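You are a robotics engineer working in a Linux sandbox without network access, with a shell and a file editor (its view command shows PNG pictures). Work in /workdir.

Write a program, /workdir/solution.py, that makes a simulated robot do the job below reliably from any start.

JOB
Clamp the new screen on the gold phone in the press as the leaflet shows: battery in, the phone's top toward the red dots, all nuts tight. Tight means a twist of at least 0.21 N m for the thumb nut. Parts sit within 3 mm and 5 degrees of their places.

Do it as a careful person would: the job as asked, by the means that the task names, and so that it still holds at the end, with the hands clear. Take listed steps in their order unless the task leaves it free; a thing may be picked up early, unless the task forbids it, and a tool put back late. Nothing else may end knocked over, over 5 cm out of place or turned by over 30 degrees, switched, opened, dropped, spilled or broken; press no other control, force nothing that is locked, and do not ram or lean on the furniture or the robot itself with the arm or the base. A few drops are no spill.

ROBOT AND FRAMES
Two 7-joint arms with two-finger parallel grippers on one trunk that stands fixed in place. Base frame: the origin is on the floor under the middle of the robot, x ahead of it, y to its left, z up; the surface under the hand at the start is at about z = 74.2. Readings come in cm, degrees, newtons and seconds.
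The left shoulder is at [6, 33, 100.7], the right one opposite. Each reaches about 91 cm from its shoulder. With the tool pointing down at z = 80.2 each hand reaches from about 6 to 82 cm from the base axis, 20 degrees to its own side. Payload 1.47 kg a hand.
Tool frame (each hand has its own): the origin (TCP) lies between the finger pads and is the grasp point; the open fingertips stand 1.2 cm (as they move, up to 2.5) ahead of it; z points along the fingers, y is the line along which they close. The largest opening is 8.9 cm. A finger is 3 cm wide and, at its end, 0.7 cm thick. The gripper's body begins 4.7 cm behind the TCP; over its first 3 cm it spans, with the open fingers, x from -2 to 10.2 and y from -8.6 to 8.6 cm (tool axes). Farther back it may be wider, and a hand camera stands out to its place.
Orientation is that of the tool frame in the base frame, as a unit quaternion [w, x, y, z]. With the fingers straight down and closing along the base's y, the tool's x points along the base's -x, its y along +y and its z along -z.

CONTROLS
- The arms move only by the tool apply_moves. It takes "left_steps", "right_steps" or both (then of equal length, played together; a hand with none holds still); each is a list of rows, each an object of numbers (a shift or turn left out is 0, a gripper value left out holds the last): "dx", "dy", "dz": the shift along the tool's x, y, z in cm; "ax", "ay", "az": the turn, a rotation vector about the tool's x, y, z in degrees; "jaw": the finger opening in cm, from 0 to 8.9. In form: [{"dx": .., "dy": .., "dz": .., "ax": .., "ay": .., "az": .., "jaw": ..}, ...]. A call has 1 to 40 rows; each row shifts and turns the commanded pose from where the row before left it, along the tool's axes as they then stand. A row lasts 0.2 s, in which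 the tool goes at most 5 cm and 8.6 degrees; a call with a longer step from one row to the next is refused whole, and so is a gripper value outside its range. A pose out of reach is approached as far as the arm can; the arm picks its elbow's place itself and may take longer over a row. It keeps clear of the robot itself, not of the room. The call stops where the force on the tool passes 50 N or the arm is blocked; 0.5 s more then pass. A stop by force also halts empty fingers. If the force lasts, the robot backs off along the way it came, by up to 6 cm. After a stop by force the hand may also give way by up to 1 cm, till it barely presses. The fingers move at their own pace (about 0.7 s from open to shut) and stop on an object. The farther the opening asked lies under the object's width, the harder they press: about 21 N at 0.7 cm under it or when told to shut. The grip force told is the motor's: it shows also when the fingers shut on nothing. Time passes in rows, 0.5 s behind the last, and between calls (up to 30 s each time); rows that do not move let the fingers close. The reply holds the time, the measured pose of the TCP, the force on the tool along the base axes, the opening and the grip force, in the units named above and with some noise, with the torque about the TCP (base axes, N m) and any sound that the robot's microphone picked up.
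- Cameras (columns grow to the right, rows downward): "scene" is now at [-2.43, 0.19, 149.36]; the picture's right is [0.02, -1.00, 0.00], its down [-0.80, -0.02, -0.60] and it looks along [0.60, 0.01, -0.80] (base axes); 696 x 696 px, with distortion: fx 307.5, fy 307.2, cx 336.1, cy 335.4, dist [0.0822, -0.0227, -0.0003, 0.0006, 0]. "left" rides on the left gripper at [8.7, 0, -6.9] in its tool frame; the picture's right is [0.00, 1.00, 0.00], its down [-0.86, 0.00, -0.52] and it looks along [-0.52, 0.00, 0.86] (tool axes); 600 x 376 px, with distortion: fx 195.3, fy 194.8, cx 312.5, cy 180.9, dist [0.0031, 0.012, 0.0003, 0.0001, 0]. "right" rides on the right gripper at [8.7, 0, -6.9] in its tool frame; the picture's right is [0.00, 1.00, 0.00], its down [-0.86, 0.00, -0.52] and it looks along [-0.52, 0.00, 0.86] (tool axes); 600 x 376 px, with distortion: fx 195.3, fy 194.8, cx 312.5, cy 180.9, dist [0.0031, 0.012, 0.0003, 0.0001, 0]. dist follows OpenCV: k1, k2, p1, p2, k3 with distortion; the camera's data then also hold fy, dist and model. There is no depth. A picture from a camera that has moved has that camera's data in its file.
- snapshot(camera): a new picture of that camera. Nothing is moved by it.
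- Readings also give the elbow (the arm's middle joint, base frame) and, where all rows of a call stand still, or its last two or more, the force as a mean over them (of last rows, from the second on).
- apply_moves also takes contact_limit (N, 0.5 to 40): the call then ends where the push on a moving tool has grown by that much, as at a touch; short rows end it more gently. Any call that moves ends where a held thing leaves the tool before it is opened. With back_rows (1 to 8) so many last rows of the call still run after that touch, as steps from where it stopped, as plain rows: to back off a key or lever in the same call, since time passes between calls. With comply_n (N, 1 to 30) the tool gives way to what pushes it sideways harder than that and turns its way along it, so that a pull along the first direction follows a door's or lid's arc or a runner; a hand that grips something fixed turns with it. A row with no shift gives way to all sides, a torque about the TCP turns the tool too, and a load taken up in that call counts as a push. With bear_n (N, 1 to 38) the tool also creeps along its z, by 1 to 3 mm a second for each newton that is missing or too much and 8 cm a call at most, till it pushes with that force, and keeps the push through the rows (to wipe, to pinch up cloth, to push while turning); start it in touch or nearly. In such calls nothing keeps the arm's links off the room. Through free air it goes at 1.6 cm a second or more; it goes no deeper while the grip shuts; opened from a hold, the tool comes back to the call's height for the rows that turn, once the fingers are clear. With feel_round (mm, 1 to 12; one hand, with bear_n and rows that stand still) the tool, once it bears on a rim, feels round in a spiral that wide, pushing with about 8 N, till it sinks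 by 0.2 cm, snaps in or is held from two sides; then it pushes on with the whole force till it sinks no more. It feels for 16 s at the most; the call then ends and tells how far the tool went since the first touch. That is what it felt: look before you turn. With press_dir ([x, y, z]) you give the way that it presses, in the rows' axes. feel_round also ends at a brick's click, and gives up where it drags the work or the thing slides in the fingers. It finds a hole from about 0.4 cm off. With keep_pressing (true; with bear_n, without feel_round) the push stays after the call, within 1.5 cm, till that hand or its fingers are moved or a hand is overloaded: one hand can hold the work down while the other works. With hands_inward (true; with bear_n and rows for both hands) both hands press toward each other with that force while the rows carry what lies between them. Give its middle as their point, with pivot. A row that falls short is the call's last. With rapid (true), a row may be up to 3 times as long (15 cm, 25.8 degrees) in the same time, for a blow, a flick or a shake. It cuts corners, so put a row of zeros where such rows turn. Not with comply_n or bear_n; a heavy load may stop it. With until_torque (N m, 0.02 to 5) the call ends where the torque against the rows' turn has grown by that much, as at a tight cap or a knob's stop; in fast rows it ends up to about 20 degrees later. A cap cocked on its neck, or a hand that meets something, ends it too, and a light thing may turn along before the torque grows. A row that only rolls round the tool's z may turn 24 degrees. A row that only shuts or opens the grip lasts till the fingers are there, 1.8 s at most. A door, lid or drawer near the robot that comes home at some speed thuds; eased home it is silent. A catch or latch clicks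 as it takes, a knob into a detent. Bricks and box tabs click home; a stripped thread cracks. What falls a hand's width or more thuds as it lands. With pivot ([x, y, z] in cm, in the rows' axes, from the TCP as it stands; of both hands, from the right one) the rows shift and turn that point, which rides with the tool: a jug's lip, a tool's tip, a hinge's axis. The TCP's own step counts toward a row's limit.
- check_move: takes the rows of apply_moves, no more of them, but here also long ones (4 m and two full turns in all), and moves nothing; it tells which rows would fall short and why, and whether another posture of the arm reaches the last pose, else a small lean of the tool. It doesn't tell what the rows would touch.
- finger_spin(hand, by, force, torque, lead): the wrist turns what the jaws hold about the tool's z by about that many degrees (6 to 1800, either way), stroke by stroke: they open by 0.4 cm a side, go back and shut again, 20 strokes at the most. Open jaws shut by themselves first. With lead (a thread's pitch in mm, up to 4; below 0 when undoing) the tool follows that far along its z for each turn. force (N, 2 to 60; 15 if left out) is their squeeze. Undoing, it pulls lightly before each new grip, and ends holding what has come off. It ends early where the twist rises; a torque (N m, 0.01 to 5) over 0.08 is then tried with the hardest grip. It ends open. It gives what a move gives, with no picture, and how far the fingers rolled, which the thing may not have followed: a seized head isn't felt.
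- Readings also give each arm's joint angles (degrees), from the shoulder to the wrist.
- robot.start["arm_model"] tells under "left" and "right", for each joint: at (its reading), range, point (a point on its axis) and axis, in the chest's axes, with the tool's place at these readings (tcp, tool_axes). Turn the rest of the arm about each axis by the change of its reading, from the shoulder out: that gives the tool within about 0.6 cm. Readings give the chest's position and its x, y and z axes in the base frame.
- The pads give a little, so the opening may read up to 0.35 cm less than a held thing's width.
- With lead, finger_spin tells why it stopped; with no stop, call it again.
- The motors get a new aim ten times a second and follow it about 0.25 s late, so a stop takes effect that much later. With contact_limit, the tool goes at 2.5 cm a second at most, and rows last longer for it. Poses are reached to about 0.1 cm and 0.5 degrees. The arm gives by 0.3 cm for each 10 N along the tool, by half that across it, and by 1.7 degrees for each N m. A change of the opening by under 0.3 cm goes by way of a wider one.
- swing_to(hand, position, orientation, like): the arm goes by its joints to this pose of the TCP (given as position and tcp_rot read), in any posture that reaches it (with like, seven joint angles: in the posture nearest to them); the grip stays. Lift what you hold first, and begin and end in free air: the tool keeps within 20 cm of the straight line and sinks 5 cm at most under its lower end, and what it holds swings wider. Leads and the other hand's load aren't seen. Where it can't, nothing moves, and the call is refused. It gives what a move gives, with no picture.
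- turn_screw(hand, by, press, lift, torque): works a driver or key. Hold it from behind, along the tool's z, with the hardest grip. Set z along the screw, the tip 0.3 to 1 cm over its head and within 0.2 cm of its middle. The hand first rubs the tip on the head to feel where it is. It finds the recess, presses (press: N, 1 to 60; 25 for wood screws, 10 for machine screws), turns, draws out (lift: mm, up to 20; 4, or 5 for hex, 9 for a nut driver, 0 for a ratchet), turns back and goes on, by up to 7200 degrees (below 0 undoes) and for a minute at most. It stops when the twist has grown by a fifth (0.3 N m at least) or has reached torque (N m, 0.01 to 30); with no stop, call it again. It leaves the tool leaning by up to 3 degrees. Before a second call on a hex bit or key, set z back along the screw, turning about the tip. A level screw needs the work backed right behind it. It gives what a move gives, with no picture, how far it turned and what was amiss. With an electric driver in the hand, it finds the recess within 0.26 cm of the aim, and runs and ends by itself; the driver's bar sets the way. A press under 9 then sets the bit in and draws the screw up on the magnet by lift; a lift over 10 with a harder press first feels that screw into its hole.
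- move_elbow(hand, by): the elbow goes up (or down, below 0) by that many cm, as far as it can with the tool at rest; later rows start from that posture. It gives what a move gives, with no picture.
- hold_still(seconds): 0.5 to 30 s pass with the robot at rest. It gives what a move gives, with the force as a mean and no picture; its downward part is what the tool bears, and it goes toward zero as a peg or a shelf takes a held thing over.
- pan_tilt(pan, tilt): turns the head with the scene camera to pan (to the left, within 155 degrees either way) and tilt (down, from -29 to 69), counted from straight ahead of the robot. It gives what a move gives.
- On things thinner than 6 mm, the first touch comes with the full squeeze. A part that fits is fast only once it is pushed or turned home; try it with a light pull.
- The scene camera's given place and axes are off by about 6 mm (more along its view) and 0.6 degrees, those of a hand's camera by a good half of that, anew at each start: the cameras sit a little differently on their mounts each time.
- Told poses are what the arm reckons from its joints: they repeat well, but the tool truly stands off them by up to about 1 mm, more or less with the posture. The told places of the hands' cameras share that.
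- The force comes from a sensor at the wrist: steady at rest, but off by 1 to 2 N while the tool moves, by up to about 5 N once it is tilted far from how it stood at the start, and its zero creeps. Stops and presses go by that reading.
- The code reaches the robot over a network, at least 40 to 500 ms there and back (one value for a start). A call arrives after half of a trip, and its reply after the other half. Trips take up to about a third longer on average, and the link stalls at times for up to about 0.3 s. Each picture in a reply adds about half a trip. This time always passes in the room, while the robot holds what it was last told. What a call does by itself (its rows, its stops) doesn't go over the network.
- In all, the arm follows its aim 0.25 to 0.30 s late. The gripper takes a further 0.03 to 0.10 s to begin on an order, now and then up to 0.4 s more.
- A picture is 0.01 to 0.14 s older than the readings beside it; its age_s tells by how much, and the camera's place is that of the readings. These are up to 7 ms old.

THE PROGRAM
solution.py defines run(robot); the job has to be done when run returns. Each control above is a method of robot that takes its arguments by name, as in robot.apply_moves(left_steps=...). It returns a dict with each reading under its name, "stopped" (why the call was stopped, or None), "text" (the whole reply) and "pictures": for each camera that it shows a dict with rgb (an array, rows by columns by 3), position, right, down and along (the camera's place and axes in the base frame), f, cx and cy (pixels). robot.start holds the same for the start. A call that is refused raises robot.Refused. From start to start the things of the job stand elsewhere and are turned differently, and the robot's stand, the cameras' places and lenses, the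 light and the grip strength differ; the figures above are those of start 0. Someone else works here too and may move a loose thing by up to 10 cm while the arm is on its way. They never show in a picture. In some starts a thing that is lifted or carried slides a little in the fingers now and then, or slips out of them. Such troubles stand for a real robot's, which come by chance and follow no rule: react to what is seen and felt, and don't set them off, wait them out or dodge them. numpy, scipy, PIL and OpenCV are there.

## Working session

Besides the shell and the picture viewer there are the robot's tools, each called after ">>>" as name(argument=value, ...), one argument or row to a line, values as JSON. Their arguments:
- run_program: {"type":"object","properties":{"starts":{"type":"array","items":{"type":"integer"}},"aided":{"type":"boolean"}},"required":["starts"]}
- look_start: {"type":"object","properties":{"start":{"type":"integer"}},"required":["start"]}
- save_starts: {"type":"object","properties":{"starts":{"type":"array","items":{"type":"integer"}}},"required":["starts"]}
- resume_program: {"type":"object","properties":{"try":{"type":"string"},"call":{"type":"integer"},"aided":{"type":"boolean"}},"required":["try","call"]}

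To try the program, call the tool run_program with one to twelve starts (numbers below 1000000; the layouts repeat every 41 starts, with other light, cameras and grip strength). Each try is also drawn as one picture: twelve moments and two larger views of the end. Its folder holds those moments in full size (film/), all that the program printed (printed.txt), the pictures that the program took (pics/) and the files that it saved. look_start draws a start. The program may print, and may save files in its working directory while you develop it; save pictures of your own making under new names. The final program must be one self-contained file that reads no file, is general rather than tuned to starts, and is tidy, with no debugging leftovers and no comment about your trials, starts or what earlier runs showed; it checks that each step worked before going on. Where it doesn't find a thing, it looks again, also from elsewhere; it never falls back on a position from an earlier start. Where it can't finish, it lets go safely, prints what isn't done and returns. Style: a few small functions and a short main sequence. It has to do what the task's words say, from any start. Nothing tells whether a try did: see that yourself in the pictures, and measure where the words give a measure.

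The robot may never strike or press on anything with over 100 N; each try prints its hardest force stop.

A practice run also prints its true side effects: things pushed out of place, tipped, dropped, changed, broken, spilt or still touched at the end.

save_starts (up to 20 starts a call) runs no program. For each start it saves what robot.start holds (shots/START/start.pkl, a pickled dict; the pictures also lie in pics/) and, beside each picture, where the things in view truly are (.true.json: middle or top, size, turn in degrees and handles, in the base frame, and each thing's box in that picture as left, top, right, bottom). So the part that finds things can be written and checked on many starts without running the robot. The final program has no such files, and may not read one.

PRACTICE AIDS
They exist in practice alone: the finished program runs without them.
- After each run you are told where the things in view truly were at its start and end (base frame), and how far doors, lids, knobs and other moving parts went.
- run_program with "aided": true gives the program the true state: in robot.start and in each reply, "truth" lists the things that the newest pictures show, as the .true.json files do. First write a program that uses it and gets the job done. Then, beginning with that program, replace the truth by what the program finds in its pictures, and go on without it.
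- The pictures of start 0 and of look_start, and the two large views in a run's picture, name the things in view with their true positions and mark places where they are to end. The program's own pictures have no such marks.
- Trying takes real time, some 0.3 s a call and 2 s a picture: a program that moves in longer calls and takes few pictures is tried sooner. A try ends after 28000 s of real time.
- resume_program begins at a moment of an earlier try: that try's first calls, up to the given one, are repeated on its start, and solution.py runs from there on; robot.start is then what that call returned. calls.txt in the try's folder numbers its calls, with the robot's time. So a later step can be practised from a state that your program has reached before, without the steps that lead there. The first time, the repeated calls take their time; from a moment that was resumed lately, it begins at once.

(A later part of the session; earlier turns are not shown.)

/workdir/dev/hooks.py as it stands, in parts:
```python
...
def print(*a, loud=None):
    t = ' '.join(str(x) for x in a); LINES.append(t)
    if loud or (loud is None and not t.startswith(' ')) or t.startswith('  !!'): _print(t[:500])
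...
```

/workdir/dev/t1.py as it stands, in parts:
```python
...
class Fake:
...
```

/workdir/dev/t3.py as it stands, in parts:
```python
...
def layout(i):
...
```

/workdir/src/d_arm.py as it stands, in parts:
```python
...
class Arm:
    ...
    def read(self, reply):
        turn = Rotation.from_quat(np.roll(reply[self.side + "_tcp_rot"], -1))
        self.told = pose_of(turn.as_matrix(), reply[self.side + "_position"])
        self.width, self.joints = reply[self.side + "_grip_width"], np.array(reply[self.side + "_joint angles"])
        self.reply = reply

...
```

View /workdir/runs/015_start3/film.png

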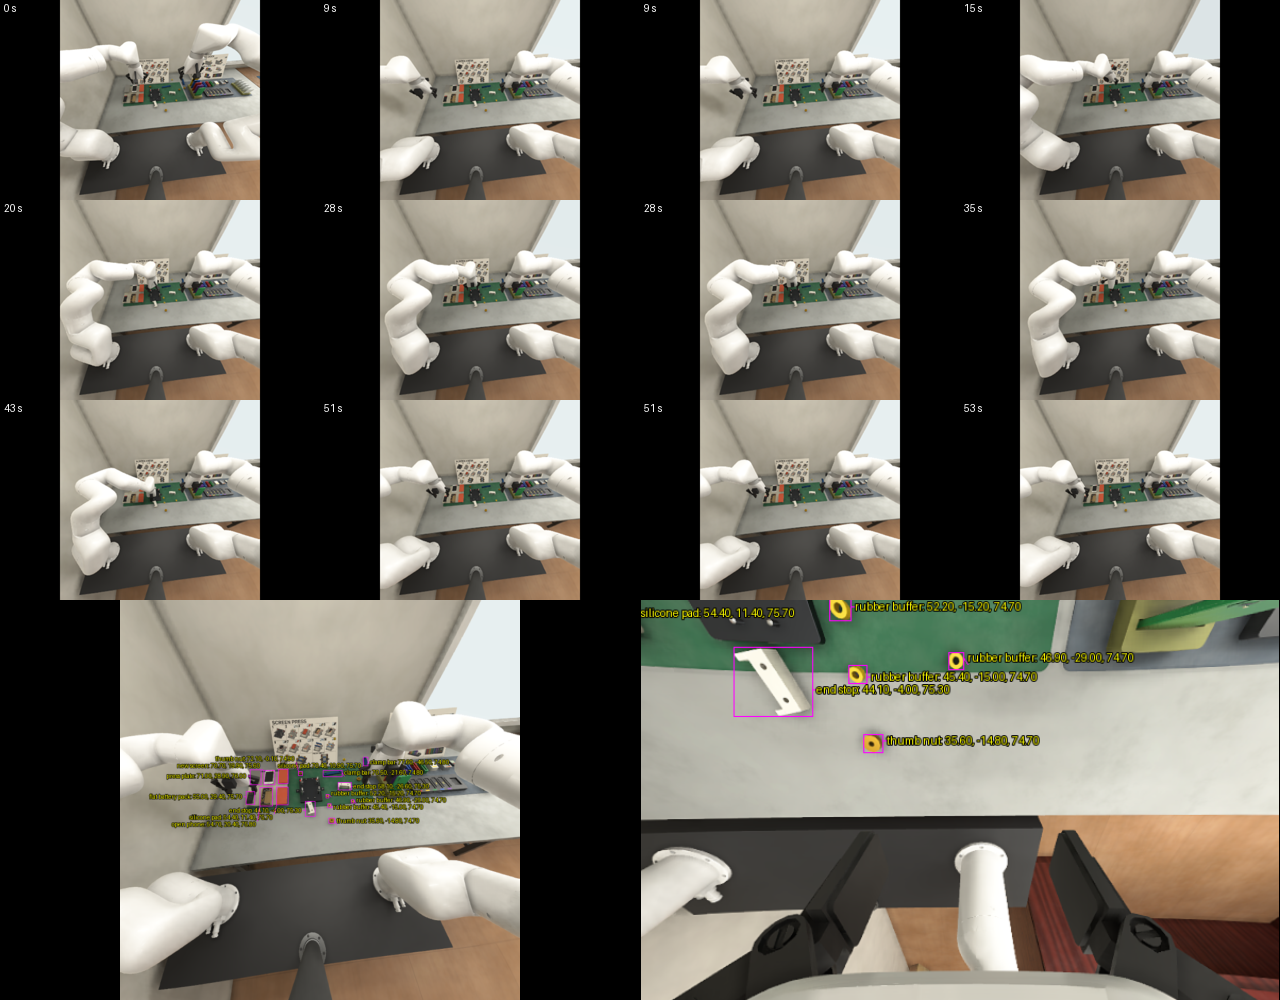

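```bash
cd /workdir && ls runs/015_start6/ runs/015_start6/pics | head -20; grep -h "stock" runs/015_start6/log.txt runs/015_start2/log.txt | awk '{printf "%s; ", $0} END {print ""}' | sed 's/ \+/ /g; s/stock //g' | fold -w 220; python - <<'E'
import pickle,numpy as np
exec(open('dev/t3.py').read().split("if __name__")[0])
for i in range(20):
    s=Fake(i).start; b=layout(i); print(i,b.left.origin[:2,3],s['left_elbow'],s['left_joint angles'][:4],s['left_position'],s['right_position'])
E
```

```text
runs/015_start6/:
calls.txt
film
film.png
log.pkl
log.txt
pics
printed.txt
solution.py

runs/015_start6/pics:
000_left.json
000_left.png
000_right.json
000_right.png
000_scene.json
000_scene.png
002_left.json
002_left.png
005_right.json
 battery [-17.56 33.01 0.42 6.96] 0.93; clamp bar [ 8.24 -11.94 -0.13 55.3 ] 0.98; clamp bar [-30.09 -14.14 -0.19 70.76] 0.91; end stop [ 4.6 -36.47 1.01 159.06] 1.0; end stop [ -5.61 -33.65 1.01 93.27] 0.98; phone [-16.
62 24.17 0.6 7.05] 0.72; press plate [-1.69 34.9 0.94 6.64] 0.37; rubber buffer [-14.33 -11.59 -0.31 0. ] 0.89; rubber buffer [ -0.93 -17.79 -0.32 0. ] 0.87; rubber buffer [-15.38 -22.99 -0.34 0. ] 0.86; rubber buffer [-
16.66 -4.49 -0.34 0. ] 0.78; screen [-0.67 25.94 0.39 6.52] 0.95; silicone pad [ 0.39 16.99 0.63 6.58] 0.85; silicone pad [-15.61 15.28 0.52 6.54] 0.81; thumb nut [ 13.47 -32.94 0.22 -0. ] 0.97; thumb nut [ 9.06 -26.02 0
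.22 0. ] 0.97; thumb nut [ 1.18 -24.12 0.24 -0. ] 0.97; thumb nut [ -3.63 -11.75 0.22 -0. ] 0.96; battery [-6.93 35.62 0.45 -8.41] 0.95; clamp bar [ 11.79 -8.97 -0.06 -79.55] 0.94; clamp bar [-25.21 -19.96 -0.26 -8.4 ] 0
.8; end stop [-16.25 3.1 0.96 54. ] 0.99; end stop [-10.75 -16.59 1.03 139.41] 0.98; phone [-8.35 26.72 0.63 -8.77] 0.76; press plate [ 8.87 33.14 1.02 -8.92] 0.4; rubber buffer [ -6.6 -25.97 -0.3 0. ] 0.53; rubber buffe
r [ -6.29 -34.82 -0.3 -0. ] 0.52; rubber buffer [-11.74 -33.13 -0.28 0. ] 0.46; rubber buffer [-27.78 -26.03 -0.34 -0. ] 0.35; screen [ 7.48 24.26 0.37 -9.01] 0.95; silicone pad [ 6.07 15.35 0.62 -8.96] 0.89; silicone pa
d [-9.74 17.85 0.54 -9.12] 0.8; thumb nut [ -2.12 -13.96 0.23 -0. ] 0.91; thumb nut [ 1.71 -28.01 0.23 -0. ] 0.89; thumb nut [ 0.76 -36.41 0.21 -0. ] 0.81; thumb nut [ 23.26 -32.87 0.14 -0. ] 0.76; 
0 [57.6  5. ] [5.19, 39.61, 129.71] [59.1, -20.5, -31.4, 119.0] [42.41, 18.57, 105.9] [43.66, -15.24, 106.45]
1 [58.5 -0.4] [6.1, 35.9, 130.3] [50.0, -13.6, -22.0, 113.9] [43.64, 15.43, 106.51] [35.01, -17.61, 109.81]
2 [62.1  0.5] [7.39, 33.29, 130.4] [40.9, -8.3, -11.9, 114.2] [44.59, 12.48, 103.68] [48.1, -33.68, 103.83]
3 [60.3 -4.6] [13.1, 30.11, 129.49] [6.2, 5.0, 23.5, 99.7] [50.16, 8.95, 103.86] [41.91, -28.55, 111.89]
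4 [59.1  5.3] [4.82, 35.71, 130.3] [39.3, -14.9, -14.3, 122.3] [43.04, 17.07, 102.56] [42.93, -17.31, 106.16]
5 [62.7 -0.1] [7.11, 35.3, 130.4] [54.6, -11.6, -25.2, 112.7] [44.1, 13.96, 106.03] [41.7, -20.03, 101.66]
6 [59.4 15.8] [7.61, 51.31, 124.09] [83.6, -44.9, -44.1, 118.2] [39.05, 24.91, 109.98] [45.13, -10.3, 102.13]
7 [58.8 -0.4] [6.71, 42.3, 129.01] [72.5, -24.7, -41.9, 120.3] [42.27, 18.72, 105.1] [42.26, -18.91, 106.28]
8 [63.   4.7] [4.5, 36.61, 130.21] [50.7, -17.1, -12.6, 116.1] [37.87, 10.02, 107.61] [39.0, -24.92, 104.95]
9 [58.8  3.2] [3.32, 42.11, 128.89] [61.1, -27.5, -22.8, 118.0] [36.0, 15.47, 110.54] [33.8, -61.9, 104.09]
10 [60.  10.1] [3.2, 42.5, 128.8] [61.5, -28.2, -23.5, 121.4] [36.0, 15.47, 108.67] [44.56, -20.66, 106.0]
11 [58.8  2.9] [6.2, 34.4, 130.42] [39.9, -11.2, -13.1, 120.9] [43.87, 14.75, 101.34] [35.77, -16.05, 111.06]
12 [57.6  9.2] [5.03, 42.41, 128.9] [65.0, -25.8, -36.1, 119.4] [41.52, 20.46, 106.99] [42.45, -18.42, 106.27]
13 [57.6 -0.1] [10.0, 30.29, 130.1] [25.0, -0.8, 7.9, 110.4] [45.75, 7.25, 101.21] [43.18, -23.9, 106.06]
14 [57.3  4.7] [6.5, 41.59, 129.22] [69.9, -23.2, -40.8, 123.8] [42.41, 18.39, 102.74] [45.2, -10.05, 101.82]
15 [61.5  9.8] [4.2, 36.19, 130.18] [39.2, -16.3, -14.7, 122.2] [42.71, 17.87, 103.36] [42.81, -17.62, 106.1]
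16 [62.7  4.7] [7.8, 31.89, 130.4] [27.3, -6.0, 2.1, 113.1] [44.93, 11.01, 103.04] [39.75, -23.67, 109.36]
17 [59.1  5.3] [5.79, 34.8, 130.4] [40.3, -12.4, -13.3, 114.6] [43.71, 15.04, 105.87] [44.86, -29.55, 103.72]
18 [58.5  5.3] [4.8, 35.59, 130.29] [39.5, -14.8, -14.2, 120.5] [43.11, 16.85, 103.59] [43.96, -24.84, 110.4]
19 [58.2  3.2] [7.49, 33.21, 130.4] [41.8, -8.1, -12.5, 112.0] [44.66, 12.14, 104.94] [43.09, -16.88, 101.8]
```

```bash
cd /workdir && ls -la . src dev && wc -l src/*.py && cat src/a_geometry.py src/b_models.py
```

```text
.:
total 4224
drwxr-xr-x  8 agent agent    4096 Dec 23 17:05 .
drwxr-xr-x 22 root  root     4096 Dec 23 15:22 ..
-rw-r--r--  1 agent agent  612417 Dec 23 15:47 a.png
-rw-r--r--  1 agent agent  681284 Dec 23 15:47 b.png
drwxr-xr-x  2 agent agent    4096 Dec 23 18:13 dev
-rw-r--r--  1 agent agent 1827918 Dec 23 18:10 ov.png
-rw-r--r--  1 agent agent 1105912 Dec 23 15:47 ov2.png
drwxr-xr-x  2 agent agent    4096 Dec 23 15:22 pics
drwxr-xr-x 19 agent agent    4096 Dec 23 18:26 runs
drwxr-xr-x 22 agent agent    4096 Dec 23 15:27 shots
-rw-r--r--  1 agent agent   56003 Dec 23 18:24 solution.py
drwxr-xr-x  2 agent agent    4096 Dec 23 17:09 src
drwxr-xr-x  3 agent agent    4096 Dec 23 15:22 start0

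dev:
total 116
drwxr-xr-x 2 agent agent 4096 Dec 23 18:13 .
drwxr-xr-x 8 agent agent 4096 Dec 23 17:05 ..
-rw-r--r-- 1 agent agent  940 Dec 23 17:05 build.py
-rw-r--r-- 1 agent agent  357 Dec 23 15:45 cal0.pkl
-rw-r--r-- 1 agent agent  685 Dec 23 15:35 crop.py
-rw-r--r-- 1 agent agent 5473 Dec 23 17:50 hooks.py
-rw-r--r-- 1 agent agent  588 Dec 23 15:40 k1.py
-rw-r--r-- 1 agent agent 1642 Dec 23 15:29 lib0.py
-rw-r--r-- 1 agent agent 3899 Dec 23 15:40 lib1.py
-rw-r--r-- 1 agent agent  914 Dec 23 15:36 m1.py
-rw-r--r-- 1 agent agent  705 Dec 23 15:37 m2.pkl
-rw-r--r-- 1 agent agent 2746 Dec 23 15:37 m2.py
-rw-r--r-- 1 agent agent  558 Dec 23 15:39 m3.py
-rw-r--r-- 1 agent agent 2982 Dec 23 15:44 m4.py
-rw-r--r-- 1 agent agent  857 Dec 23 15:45 m5.py
-rw-r--r-- 1 agent agent 1622 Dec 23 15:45 m6.py
-rw-r--r-- 1 agent agent  684 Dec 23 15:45 m7.py
-rw-r--r-- 1 agent agent  970 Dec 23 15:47 m8.py
-rw-r--r-- 1 agent agent  694 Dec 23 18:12 nuts.pkl
-rw-r--r-- 1 agent agent 1671 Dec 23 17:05 r.py
-rw-r--r-- 1 agent agent 2424 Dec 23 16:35 refine.py
-rw-r--r-- 1 agent agent  385 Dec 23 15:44 sheet.py
-rw-r--r-- 1 agent agent 2181 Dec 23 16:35 t1.py
-rw-r--r-- 1 agent agent  272 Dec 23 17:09 t2.py
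-rw-r--r-- 1 agent agent 2766 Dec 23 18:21 t3.py
-rw-r--r-- 1 agent agent 1533 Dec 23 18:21 t4.py
-rw-r--r-- 1 agent agent  817 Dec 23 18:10 top.py
-rw-r--r-- 1 agent agent 3242 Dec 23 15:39 v0.py

src:
total 68
drwxr-xr-x 2 agent agent 4096 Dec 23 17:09 .
drwxr-xr-x 8 agent agent 4096 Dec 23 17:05 ..
-rw-r--r-- 1 agent agent 3731 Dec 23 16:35 a_geometry.py
-rw-r--r-- 1 agent agent 7188 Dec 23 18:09 b_models.py
-rw-r--r-- 1 agent agent 7191 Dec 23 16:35 c_vision.py
-rw-r--r-- 1 agent agent 8456 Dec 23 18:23 d_arm.py
-rw-r--r-- 1 agent agent 7918 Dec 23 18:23 e_bench.py
-rw-r--r-- 1 agent agent 6167 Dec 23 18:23 f_plan.py
-rw-r--r-- 1 agent agent 9839 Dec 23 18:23 g_steps.py
  103 src/a_geometry.py
  119 src/b_models.py
  131 src/c_vision.py
  175 src/d_arm.py
  171 src/e_bench.py
  104 src/f_plan.py
  222 src/g_steps.py
 1025 total
"""Clamp a new screen on the gold phone in the screen press, step by step as the leaflet shows.

Lengths are in cm and angles in degrees. A pose is a 4 x 4 matrix. A part's frame lies in the middle of its top face,
x along its length. The press's frame lies in the middle of its plate's top, x toward the red dots.
"""
import functools
import itertools

import cv2
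import numpy as np
from scipy.optimize import least_squares
from scipy.spatial.transform import Rotation

inv = np.linalg.inv
norm = np.linalg.norm


# ---------------------------------------------------------------- poses and boxes

def frame(x=0.0, y=0.0, z=0.0, yaw=0.0, pitch=0.0, roll=0.0):
    """A shift, then turns about z, y and x."""
    (cy, cp, cr), (sy, sp, sr) = np.cos(np.radians([yaw, pitch, roll])), np.sin(np.radians([yaw, pitch, roll]))
    return np.array([[cy * cp, cy * sp * sr - sy * cr, cy * sp * cr + sy * sr, x],
                     [sy * cp, sy * sp * sr + cy * cr, sy * sp * cr - cy * sr, y],
                     [-sp, cp * sr, cp * cr, z], [0, 0, 0, 1]])


def pose_of(rotation, position):
    pose = np.eye(4)
    pose[:3, :3], pose[:3, 3] = Rotation.from_matrix(rotation).as_matrix(), position
    return pose


def carry(pose, points):
    return np.asarray(points) @ pose[:3, :3].T + pose[:3, 3]


def turn_of(rotation):
    return Rotation.from_matrix(rotation[:3, :3]).as_rotvec(degrees=True)


def rotation_by(turn):
    return Rotation.from_rotvec(turn, degrees=True).as_matrix()


def wrap(angle, period=360):
    return (angle + period / 2) % period - period / 2


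def yaw_of(pose):
    return np.degrees(np.arctan2(pose[1, 0], pose[0, 0]))


def lean_of(pose):
    return np.degrees(np.arccos(min(1.0, abs(pose[2, 2]))))


def apart(a, b):
    """The level distance between two poses."""
    return norm(a[:2, 3] - b[:2, 3])


def box(x, y, z, pose=np.eye(4)):
    """A box with these spans in a frame: its pose, with its half sizes in the spare row."""
    spans = np.array([x, y, z], float)
    result = pose @ frame(*spans.mean(1))
    result[3, :3] = abs(spans[:, 1] - spans[:, 0]) / 2
    return result


def carry_boxes(pose, boxes):
    boxes = np.array(boxes).reshape(-1, 4, 4)
    boxes[:, :3, :3], boxes[:, :3, 3] = pose[:3, :3] @ boxes[:, :3, :3], carry(pose, boxes[:, :3, 3])
    return boxes


def gap(first, second):
    """The least gap between two sets of boxes by separating axes; below 0 where they overlap."""
    first, second = np.asarray(first), np.asarray(second)
    near = norm(first[:, None, :3, 3] - second[None, :, :3, 3], axis=2) \
        - norm(first[:, 3, :3], axis=1)[:, None] - norm(second[:, 3, :3], axis=1) < 3
    if not near.any():
        return 3.0
    a, b = first[np.nonzero(near)[0]], second[np.nonzero(near)[1]]
    u, v = a[:, :3, :3].transpose(0, 2, 1), b[:, :3, :3].transpose(0, 2, 1)
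    axes = np.concatenate([u, v, np.cross(u[:, :, None], v[:, None]).reshape(-1, 9, 3)], axis=1)
    length = norm(axes, axis=2)
    spans = sum((abs(axes @ c[:, :3, :3]) * c[:, None, 3, :3]).sum(2) for c in (a, b))
    gaps = (abs((axes * (a - b)[:, None, :3, 3]).sum(2)) - spans) / np.maximum(length, 1e-3)
    return min(3.0, np.where(length > 1e-3, gaps, -99).max(1).min())


def screened(points, eye, boxes):
    """Which points have a box between them and the eye."""
    boxes = np.asarray(boxes).reshape(-1, 4, 4)
    start = (points[None] - boxes[:, None, :3, 3]) @ boxes[:, :3, :3]
    way = (eye - points)[None] @ boxes[:, :3, :3] + 1e-9
    half = boxes[:, None, 3, :3]
    one, other = (-half - start) / way, (half - start) / way
    enter, leave = np.minimum(one, other).max(2), np.maximum(one, other).min(2)
    return ((enter < leave) & (leave > 0.02) & (enter < 1)).any(0)


# ---------------------------------------------------------------- what the things look like

# Colour mixes that fall across an edge from its inside to its outside; ANY stands for any change of colour.
MIXES = np.array([[1, -1, 0], [0.5, 0.5, -1], [-1, 0, 1], [1, -1, 0], [0.33, 0.34, 0.33], [0, 0, 0]])
RED, YELLOW, BLUE, NOT_GREEN, LIGHT, ANY = range(6)
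FULL_CONTRAST = np.array([0.3, 0.25, 0.25, 0.1, 0.1, 0.06])
# Where an edge shows: always; on the sides away from the camera; on the sides toward it.
ALWAYS, FAR, NEAR = range(3)


def edge(points, normals, z, mix, sign=1, side=ALWAYS):
    """Rows of x, y, z, outward normal x and y, colour mix, sign of its fall, and side."""
    return np.column_stack(np.broadcast_arrays(*points.T, z, *normals.T, mix, sign, side)).astype(float)


def circle(x, y, radius, mix, sign=1, z=0.0, side=ALWAYS, count=16):
    angles = np.arange(count) * 2 * np.pi / count
    normals = np.column_stack([np.cos(angles), np.sin(angles)])
    return edge([x, y] + radius * normals, normals, z, mix, sign, side)


def line(start, end, mix, sign=1, z=0.0, side=ALWAYS, count=8):
    """A straight edge with its inside on the left."""
    way = np.subtract(end, start)
    points = start + np.linspace(0, 1, count)[:, None] * way
    return edge(points, np.tile([way[1], -way[0]], (count, 1)) / norm(way), z, mix, sign, side)


def oblong(x, y, length, width, mix, sign=1, z=0.0, side=ALWAYS, corner=0.3, count=10):
    a, b = length / 2, width / 2
    c, d = a - corner, b - corner
    sides = [((a, -d), (a, d)), ((c, b), (-c, b)), ((-a, d), (-a, -d)), ((-c, -b), (c, -b))]
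    return np.vstack([line(np.add(p, (x, y)), np.add(q, (x, y)), mix, sign, z, side, count) for p, q in sides])


def outline(length, width, height, mix, sign=1, corner=0.7):
    """The silhouette of a slab: its top edges on the far sides and its bottom edges on the near ones."""
    return np.vstack([oblong(0, 0, length, width, mix, sign, 0, FAR, corner),
                      oblong(0, 0, length, width, mix, sign, -height, NEAR, corner)])


def pit(x, y, length, width, depth):
    """The three dark sides of the phone's bright bay: at its floor on the far sides, at its brim on the near ones."""
    edges = np.vstack([oblong(x, y, length, width, LIGHT, 1, z, side, 0.5) for z, side in ((-depth, FAR), (0, NEAR))])
    return edges[edges[:, 4] > -0.5]


class Shape:
    """A kind of thing: its size, the turn after which it looks the same (0: round), the groups of edges by which
    it is found, and those by which it is measured."""

    def __init__(self, name, size, period, marks, details=(), instead=()):
        self.name, self.size, self.period, self.marks = name, size, period, marks
        self.edges = np.vstack(instead or [*marks, *details])
        self.height = size[2]

    def boxes(self, pose):
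        a, b, z = self.size[0] / 2, self.size[1] / 2, (-self.height, 0)
        if self is STOP:
            return [box((-a, a), (-b, b), z, pose)] + [box((s * 2.97, s * a), (b, 2.45), z, pose) for s in (1, -1)]
        if self.period == 0:
            return [box((-a, a), (-0.58 * a, 0.58 * a), z, pose @ frame(yaw=yaw)) for yaw in (0, 60, 120)]
        return [box((-a, a), (-b, b), z, pose)]


LONG, WIDE = 12.38, 5.78
STUDS = [(3.8, 4.8), (-3.8, -4.8), (3.8, -4.8), (-3.8, 4.8)]
PINS = [(7.5, 2.0), (7.5, -2.0), (-7.5, 2.0), (-7.5, -2.0)]
TABLE, MAT, TRAY, PIN_TOP, STOP_TOP, STUD_TOP = -1.4, -1.2, 0.07, 1.1, 2.3, 6.1

PRESS = Shape("press", (18.54, 12.96, 1.2), 360,
              [circle(7.6, 5.2, 0.8, RED, count=20), circle(7.6, -5.2, 0.8, RED, count=20),
               oblong(0, 0, 18.54, 12.96, NOT_GREEN, side=FAR, corner=0.9, count=20)],
              [circle(x, y, 0.75, LIGHT, z=2.85, count=20) for x, y in STUDS]
              + [circle(x, y, 0.325, LIGHT, z=6.12, side=FAR, count=14) for x, y in STUDS]
              + [circle(x, y, 0.28, LIGHT, z=1.01, count=10) for x, y in PINS]
              + [circle(0, y, 0.46, LIGHT, z=-0.53, count=12) for y in (7.7, -7.7)])
STOP = Shape("end stop", (7.4, 2.4, 2.3), 360,
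             [circle(2, -0.05, 0.345, LIGHT, -1, count=12), circle(-2, -0.05, 0.345, LIGHT, -1, count=12),
              np.vstack([line((-3.4, -1.2), (3.4, -1.2), LIGHT), line((2.6, 1.2), (-2.6, 1.2), LIGHT),
                         line((3.7, -0.9), (3.7, 2.1), LIGHT, count=5), line((-3.7, 2.1), (-3.7, -0.9), LIGHT, count=5)]),
              np.vstack([line((2.975, 2.2), (2.975, 1.5), LIGHT, count=3), line((-2.975, 1.5), (-2.975, 2.2), LIGHT, count=3),
                         line((3.45, 2.45), (3.2, 2.45), LIGHT, count=2), line((-3.2, 2.45), (-3.45, 2.45), LIGHT, count=2)])])
PAD = Shape("silicone pad", (LONG, WIDE, 0.5), 180, [outline(LONG, WIDE, 0.5, RED)])
PHONE = Shape("phone", (LONG, WIDE, 0.6), 360, [circle(5.09, -1.68, 0.4, RED), pit(-0.48, -0.89, 8.78, 3.6, 0.42)],
              [line((5.81, -2.0), (5.81, 2.0), YELLOW, -1, -0.2), line((5.0, 2.44), (-5.0, 2.44), YELLOW, -1)])
BATTERY = Shape("battery", (8.6, 3.35, 0.4), 360,
                [oblong(3.89, 0, 0.74, 2.42, RED, corner=0.22, count=6), oblong(0, 0, 8.54, 3.36, ANY, side=FAR)])
SCREEN = Shape("screen", (LONG, WIDE, 0.3), 360,
               [oblong(5.37, -1.79, 1.11, 1.05, RED, corner=0.25, count=4), oblong(0, 0, 9.02, 5.08, LIGHT, -1),
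                oblong(0, 0, LONG, WIDE, LIGHT, side=FAR, corner=1.0)])
PLATE = Shape("press plate", (LONG, WIDE, 1.0), 180, [oblong(0, 0, LONG, WIDE, ANY, corner=0.7)],
              [oblong(0, 0, LONG, WIDE, ANY, z=-1.0, side=NEAR, corner=0.7)])
BAR = Shape("clamp bar", (12.2, 2.0, 1.2), 180,
            [circle(4.8, 0, 0.48, BLUE, -1), circle(-4.8, 0, 0.48, BLUE, -1), oblong(0, 0, 12.2, 2.0, BLUE, corner=0.4)])
BUFFER = Shape("rubber buffer", (1.9, 1.9, 1.0), 0,
               [circle(0, 0, 0.945, YELLOW, side=FAR, count=32), circle(0, 0, 0.435, YELLOW, -1, count=24)],
               [circle(0, 0, 0.925, YELLOW, z=-1.0, side=NEAR, count=32)])
NUT = Shape("thumb nut", (2.76, 2.76, 1.5), 0,
            [circle(0, 0, 1.375, YELLOW, count=32), circle(0, 0, 0.405, YELLOW, -1, count=24)],
            instead=[circle(0, 0, 1.375, ANY, count=36), circle(0, 0, 0.405, LIGHT, -1, count=20)])
FLATS = (PAD, PHONE, BATTERY, SCREEN, PLATE)
NEEDED = {STOP: 2, PAD: 2, PHONE: 1, BATTERY: 1, SCREEN: 1, PLATE: 1, BAR: 2, BUFFER: 4, NUT: 4}


def furniture():
    """What stands round the press and must not be touched, then the press's own parts."""
    leaflets = [box((0, 10), span, (0, 30.3), frame(20.4, 0, TABLE, pitch=28.8)) for span in ((-22.5, 19.6), (-100, -54))]
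    rack = [box((-11, 10.5), (-53.5, -44), (TABLE, 2.2)), box((-8.5, 8.5), (-52, -45.2), (TABLE, 14.2))]
    dock = [box((-12, 16), (-110, -56), (TABLE, 3))]
    walls = [box((41, 60), (-110, 70), (TABLE, 80)), box((-70, 60), (55, 70), (TABLE, 80))]
    plate = [box((-9.27, 9.27), (-6.48, 6.48), (MAT, -0.3)), box((-1, 1), (-8.7, 8.7), (MAT, -0.5))]
    posts = [box((-r, r), (-r, r), (0, top), frame(x, y))
             for places, r, top in ((STUDS, 0.72, 2.8), (STUDS, 0.38, STUD_TOP), (PINS, 0.3, PIN_TOP)) for x, y in places]
    return leaflets + rack + dock + walls, plate + posts


ROOM, PRESS_PARTS = furniture()
```

```bash
cd /workdir && cat src/c_vision.py src/d_arm.py
```

```text
# ---------------------------------------------------------------- seeing

class View:
    """A hand camera's picture with the camera's and the tool's pose, and the boxes that hide things in it."""

    def __init__(self, picture, camera, tool, blinds, gains):
        self.picture, self.camera, self.tool, self.blinds = picture, camera, tool, list(blinds)
        self.rgb = (picture["rgb"] * gains).astype(np.float32)

    def project(self, points):
        p, local = self.picture, carry(inv(self.camera), points)
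        x, y = np.clip(local[:, :2] / np.maximum(local[:, 2:], 0.1), -4, 4).T
        (k1, k2, p1, p2, k3), r2 = p["dist"], x * x + y * y
        scale = 1 + r2 * (k1 + r2 * (k2 + r2 * k3))
        return np.column_stack([p["f"] * (x * scale + 2 * p1 * x * y + p2 * (r2 + 2 * x * x)) + p["cx"],
                                p["fy"] * (y * scale + p1 * (r2 + 2 * y * y) + 2 * p2 * x * y) + p["cy"]])

    def colours(self, pixels):
        """The colours at a 2-D array of pixel places."""
        return cv2.remap(self.rgb, pixels.astype(np.float32), None, cv2.INTER_CUBIC, borderMode=cv2.BORDER_REPLICATE)

    def shows(self, points, blinds=()):
        pixels, size = self.project(points), np.array(self.rgb.shape[1::-1])
        inside = ((pixels > 4) & (pixels < size - 5)).all(1)
        return inside & ~screened(points, self.camera[:3, 3], [*self.blinds, *blinds])


def white_balance(rgb):
    """Gains that make the bench, the largest pale surface in view, grey."""
    pixels = rgb[::4, ::4].reshape(-1, 3).astype(float)
    pale = pixels[(np.ptp(pixels, axis=1) < 0.3 * pixels.max(1)) & (pixels.min(1) > 70) & (pixels.max(1) < 245)]
    grey = np.median(pale, axis=0) if len(pale) else np.ones(3)
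    return grey.mean() / grey


class Edges:
    """For each of a shape's edge points in view, the strongest edge of the picture within reach pixels of it."""

    def __init__(self, view, shape, pose, reach, blinds=()):
        points, normals = carry(pose, shape.edges[:, :3]), shape.edges[:, 3:5] @ pose[:3, :2].T
        facing = shape.edges[:, 7] != np.where(((points - view.camera[:3, 3]) * normals).sum(1) > 0, NEAR, FAR)
        pixels = view.project(points)
        along = view.project(points + 0.02 * np.cross(pose[:3, 2], normals)) - pixels
        across = along[:, ::-1] * [1, -1] / (norm(along, axis=1)[:, None] + 1e-9)
        across *= np.sign(((view.project(points + 0.02 * normals) - pixels) * across).sum(1))[:, None]
        steps = np.arange(-reach - 1, reach + 1.1, 0.25)
        profile = view.colours(pixels[:, None] + steps[:, None] * across[:, None])
        fall, mix = profile[:, :-8] - profile[:, 8:], shape.edges[:, 5].astype(int)
        strength = np.where(mix[:, None] == ANY, norm(fall, axis=2) / 1.7,
                            (fall * MIXES[mix][:, None]).sum(2) * shape.edges[:, 6:7])
        best = strength.argmax(1)
        peak = np.clip(best, 1, strength.shape[1] - 2)
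        before, top, after = (strength[np.arange(len(best)), peak + k] for k in (-1, 0, 1))
        shift = steps[peak + 4] + 0.125 * np.clip((before - after) / (before - 2 * top + after - 1e-9), -1, 1)
        shown = facing & view.shows(points, blinds)
        real = shown & (best == peak) & (top > 8)
        self.view, self.expected = view, max(shown.sum(), 0.6 * facing.sum())
        self.points, self.across = shape.edges[real, :3], across[real]
        self.pixels = pixels[real] + shift[real, None] * self.across

    def misses(self, pose):
        """How many pixels the shape's edges lie off those of the picture if it has this pose."""
        return ((self.view.project(carry(pose, self.points)) - self.pixels) * self.across).sum(1)


def soften(misses, scale):
    return scale * np.arctan(misses / scale)


def fit(views, shape, guess, spread, blinds=(), yaw=0.0, reaches=(4, 3, 2, 1.5)):
    """The pose near the guess that fits the edges best, and the share of the shape's edges that agree with it.

    spread tells how far the guess may be off in x, y, z, yaw, pitch and roll, in its own axes turned by yaw."""
    def moved(change):
        return guess @ frame(yaw=yaw) @ frame(*change * spread) @ frame(yaw=-yaw)

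    def misses(change):
        pose = moved(change)
        return np.concatenate([edges.misses(pose) for edges in found])

    change = np.zeros(6)
    for reach in reaches:
        found = [Edges(view, shape, moved(change), reach, blinds) for view in views]
        if len(misses(change)) < 12:
            return guess, 0.0
        change = least_squares(lambda c: np.r_[soften(misses(c), reach / 2), 0.6 * c], change, max_nfev=10).x
    return moved(change), (abs(misses(change)) < 0.8).sum() / sum(edges.expected for edges in found)


def match(view, shape, plane, span, yaws, cell):
    """Maps, over a patch of a plane, of how well the shape's marks show there, and at which yaw they do best."""
    rim = int((norm(shape.size[:2]) / 2 + 1.5) / cell)
    xs, ys = ((np.arange(-rim, round(2 * s / cell) + rim + 1) * cell - s) for s in span)
    grid = np.stack(np.meshgrid(xs, ys, [0.0], indexing="ij"), -1).reshape(-1, 3)
    top = view.colours(view.project(carry(plane, grid)).reshape(len(xs), len(ys), 2))
    rows, columns, contrasts = len(xs) - 2 * rim, len(ys) - 2 * rim, {}

    def contrast(mix, sign, step):
        if (mix, sign, step) not in contrasts:
            inner, outer = np.roll(top, step, (0, 1)), np.roll(top, (-step[0], -step[1]), (0, 1))
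            fall = norm(inner - outer, axis=2) / 1.7 if mix == ANY else sign * (inner - outer) @ MIXES[mix]
            level = (inner + outer).mean(2) + 30
            contrasts[mix, sign, step] = np.clip(fall / level / FULL_CONTRAST[mix], -0.5, 1).astype(np.float32)
        return contrasts[mix, sign, step]

    best, best_yaw = np.zeros((rows, columns), np.float32), np.zeros((rows, columns))
    for yaw in yaws:
        turn, score = frame(yaw=yaw)[:2, :2].T, np.ones_like(best)
        for mark in shape.marks:
            mark, total = mark[mark[:, 7] != NEAR], np.zeros_like(best)
            places = np.rint(mark[:, :2] @ turn / cell).astype(int) + rim
            steps = np.rint(mark[:, 3:5] @ turn * max(1.2, 0.2 / cell)).astype(int)
            for (i, j), step, (mix, sign) in zip(places, steps, mark[:, 5:7].astype(int)):
                total += contrast(mix, sign, tuple(step))[i:i + rows, j:j + columns]
            score *= np.maximum(total / len(mark), 0)
        best_yaw[score > best], best = yaw, np.maximum(best, score)
    return best ** (1 / len(shape.marks)), best_yaw


def detect(view, shape, plane, span, turn=180, cell=0.2, count=1):
    """The best places for the shape within span and turn of a pose, as (score, pose), the best first."""
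    turn = min(turn, shape.period / 2)
    score, yaw = match(view, shape, plane, span, np.arange(-turn, turn + 1, 3), cell)
    found = []
    while len(found) < count and score.max() > 0.3:
        i, j = np.unravel_index(score.argmax(), score.shape)
        found.append((float(score[i, j]), plane @ frame(i * cell - span[0], j * cell - span[1], 0, yaw[i, j])))
        cv2.circle(score, (int(j), int(i)), int(0.8 * shape.size[1] / cell), 0, -1)
    return found


# ---------------------------------------------------------------- the arms

DOWN = frame(roll=180)
OPEN = 8.9
STEP, TURN_STEP = 0.1, 0.573


class Trouble(Exception):
    """A step did not work."""


class Lost(Trouble):
    """A thing is not where it should be."""


def tips(width):
    """How far the fingertips stand ahead of the TCP at this opening."""
    return np.sqrt(5.5 ** 2 - (width / 2 - 0.9) ** 2) - 2.99


@functools.cache
def hand_boxes(width):
    """The fingers, their links, the body, the wrist and, last, the camera, in the tool's frame."""
    tip, y = tips(width), width / 2
    fingers = [box((-1.5, 1.5), (side * y, side * (y + thick)), (tip - end, tip - start)) for side in (1, -1)
               for thick, start, end in ((0.7, 0, 0.9), (1.4, 0.9, 4), (3.2, 4, 6.5), (4.3, 6.5, 10))]
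    return fingers + [box((-2.2, 2.2), (-5.2, 5.2), (-8, -4.7)), box((-5.5, 4), (-5.2, 5.2), (-18, -8)),
                      box((-7, 7), (-7, 7), (-32, -18)), box((2, 11.2), (-1.6, 1.6), (-11, -6.2))]


def hand_at(x, y, z, yaw=0.0, tilt=0.0):
    """A tool pose with the fingers down, leaning by tilt toward the camera's side, which lies at yaw."""
    return frame(x, y, z, yaw, -tilt) @ DOWN


def raised(pose, by):
    return frame(z=by) @ pose


class Arm:
    """One arm with its camera. Poses are counted from origin, which is the press as this arm reckons it."""

    def __init__(self, robot, side):
        self.robot, self.side, self.sign = robot, side, 1 if side == "left" else -1
        self.origin, self.mount_error, self.gains = np.eye(4), np.eye(4), np.ones(3)
        model = robot.start["arm_model"][side]
        chest = pose_of(np.transpose(robot.start["chest axes"]), robot.start["chest position"])
        self.points, self.axes = carry(chest, model["point"]), model["axis"] @ chest[:3, :3].T
        self.rest, self.limits = np.array(model["at"]), np.array(model["range"])
        self.rest_tool = chest @ pose_of(np.transpose(model["tool_axes"]), model["tcp"])
        self.read(robot.start)
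        self.told_aim = self.told

    def read(self, reply):
        turn = Rotation.from_quat(np.roll(reply[self.side + "_tcp_rot"], -1))
        self.told = pose_of(turn.as_matrix(), reply[self.side + "_position"])
        self.width, self.joints = reply[self.side + "_grip_width"], np.array(reply[self.side + "_joint angles"])
        self.reply = reply

    @property
    def pose(self):
        return inv(self.origin) @ self.told

    @property
    def aim(self):
        return inv(self.origin) @ self.told_aim

    def bearing(self, pose):
        """The direction from the shoulder to a pose."""
        x, y, _ = pose[:3, 3] - carry(inv(self.origin), self.points[0])
        return np.degrees(np.arctan2(y, x))

    def forward(self, angles):
        """The tool's pose in the base frame, and a point and the direction of each joint's axis."""
        pose, points, axes = np.eye(4), [], []
        for point, axis, angle in zip(self.points, self.axes, np.radians(angles - self.rest)):
            points.append(carry(pose, point))
            axes.append(pose[:3, :3] @ axis)
            turn = np.eye(4)
            turn[:3, :3] = cv2.Rodrigues(axis * angle)[0]
            turn[:3, 3] = point - turn[:3, :3] @ point
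            pose = pose @ turn
        return pose @ self.rest_tool, np.array(points), np.array(axes)

    def posture(self, pose):
        """The joint angles that reach the pose with the elbow up and some way to spare, or None."""
        goal, bearing, free = self.origin @ pose, self.bearing(pose), [0, 1, 3, 4, 5, 6]
        angles = np.array([-self.sign * bearing, 30, 0, 95, 0, 55, self.sign * wrap(yaw_of(pose) - bearing)])
        for _ in range(25):
            tool, points, axes = self.forward(angles)
            error = np.r_[goal[:3, 3] - tool[:3, 3], 30 * cv2.Rodrigues(goal[:3, :3] @ tool[:3, :3].T)[0].ravel()]
            if abs(error).max() < 0.05:
                spare = np.minimum(angles - self.limits[:, 0], self.limits[:, 1] - angles)
                return angles if (spare > [10, 10, 10, 2, 10, 10, 20]).all() and angles[3] > 38 else None
            slopes = np.c_[np.cross(axes, tool[:3, 3] - points), 30 * axes].T[:, free]
            change = np.linalg.solve(slopes.T @ slopes + np.eye(6), slopes.T @ error)
            angles[free] += np.degrees(change) / max(1, abs(change).max() / 0.5)
        return None

    def call(self, control, **arguments):
        """Runs one of the robot's controls and tells why it was stopped, if it was."""
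        try:
            self.read(getattr(self.robot, control)(**arguments))
        except self.robot.Refused as refusal:
            raise Trouble(f"{control} was refused: {refusal}") from refusal
        if self.reply["stopped"] or control != "apply_moves" or "bear_n" in arguments:
            self.told_aim = self.told
        return self.reply["stopped"]

    def play(self, rows, **limits):
        return self.call("apply_moves", **{self.side + "_steps": rows}, **limits)

    def glide(self, poses, **limits):
        """Goes through the poses, one row each; tells why it was stopped, if it was."""
        for first in range(0, len(poses), 40):
            rows = []
            for pose in poses[first:first + 40]:
                step = inv(self.aim) @ pose
                row = np.round([*step[:3, 3], *turn_of(step)], 2)
                rows.append(dict(zip(("dx", "dy", "dz", "ax", "ay", "az"), row.tolist())))
                self.told_aim = self.told_aim @ pose_of(rotation_by(row[3:]), row[:3])
            if self.play(rows, **limits):
                return self.reply["stopped"]
        return None

    def between(self, start, end, step=2.5):
        """Poses along a straight line; the hand turns the way that keeps the wrist off its stop."""
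        yaws = [self.bearing(p) + wrap(yaw_of(p) - self.bearing(p)) for p in (start, end)]
        leans = [turn_of(frame(yaw=-yaw) @ p @ DOWN) for yaw, p in zip(yaws, (start, end))]
        turn = abs(yaws[1] - yaws[0]) + norm(leans[1] - leans[0])
        count = int(max(norm(end[:3, 3] - start[:3, 3]) / step - 0.01, turn / 8)) + 1
        return [frame(*place, yaw) @ pose_of(rotation_by(lean), 0) @ DOWN for place, yaw, lean in zip(
            *(np.linspace(*ends, count + 1)[1:] for ends in ((start[:3, 3], end[:3, 3]), yaws, leans)))]

    def move(self, pose, step=1.0):
        if self.glide(self.between(self.aim, pose, step)):
            raise Trouble(self.reply["stopped"])

    def align(self, pose, slack=STEP):
        """Goes as near to the pose as the steps allow in which the arm takes its aim."""
        for _ in range(3 if slack == STEP else 1):
            shift = np.round((pose - self.pose)[:3, 3] / STEP * 0.92) * STEP
            turn = np.round(turn_of(pose @ inv(self.pose)) / TURN_STEP * 0.8) * TURN_STEP
            if not shift[:2].any() and not turn.any() and abs(shift[2]) < 0.15:
                return
            self.move(pose_of(rotation_by(turn) @ self.aim[:3, :3], self.aim[:3, 3] + shift))

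    def lower(self, *stages, limit=3):
        """Sinks straight down to each (height of the TCP, row length) in turn; tells whether it touched something."""
        poses = [self.aim]
        for height, step in stages:
            if height < poses[-1][2, 3]:
                poses += self.between(poses[-1], raised(poses[-1], height - poses[-1][2, 3]), step)
        return bool(self.glide(poses[1:], contact_limit=limit))

    def swing(self, pose):
        angles, goal = self.posture(pose), self.origin @ pose
        if angles is None:
            raise Trouble(f"the {self.side} arm cannot reach a place")
        self.call("swing_to", hand=self.side, position=goal[:3, 3].tolist(), like=angles.tolist(),
                  orientation=np.roll(Rotation.from_matrix(goal[:3, :3]).as_quat(), 1).tolist())

    def jaw(self, width):
        self.play([{"jaw": float(np.clip(width, 0, OPEN))}, {}])

    def holds(self, width):
        return self.reply[self.side + "_grasp_force"] > 4 and self.width > width - 0.55

    def look(self):
        picture = self.robot.snapshot(camera=self.side)["pictures"][self.side]
        camera = pose_of(np.column_stack([picture[axis] for axis in ("right", "down", "along")]), picture["position"])
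        hand = carry_boxes(self.pose, hand_boxes(round(self.width, 1))[:-1])
        return View(picture, inv(self.origin) @ camera @ self.mount_error, self.pose, hand, self.gains)
```

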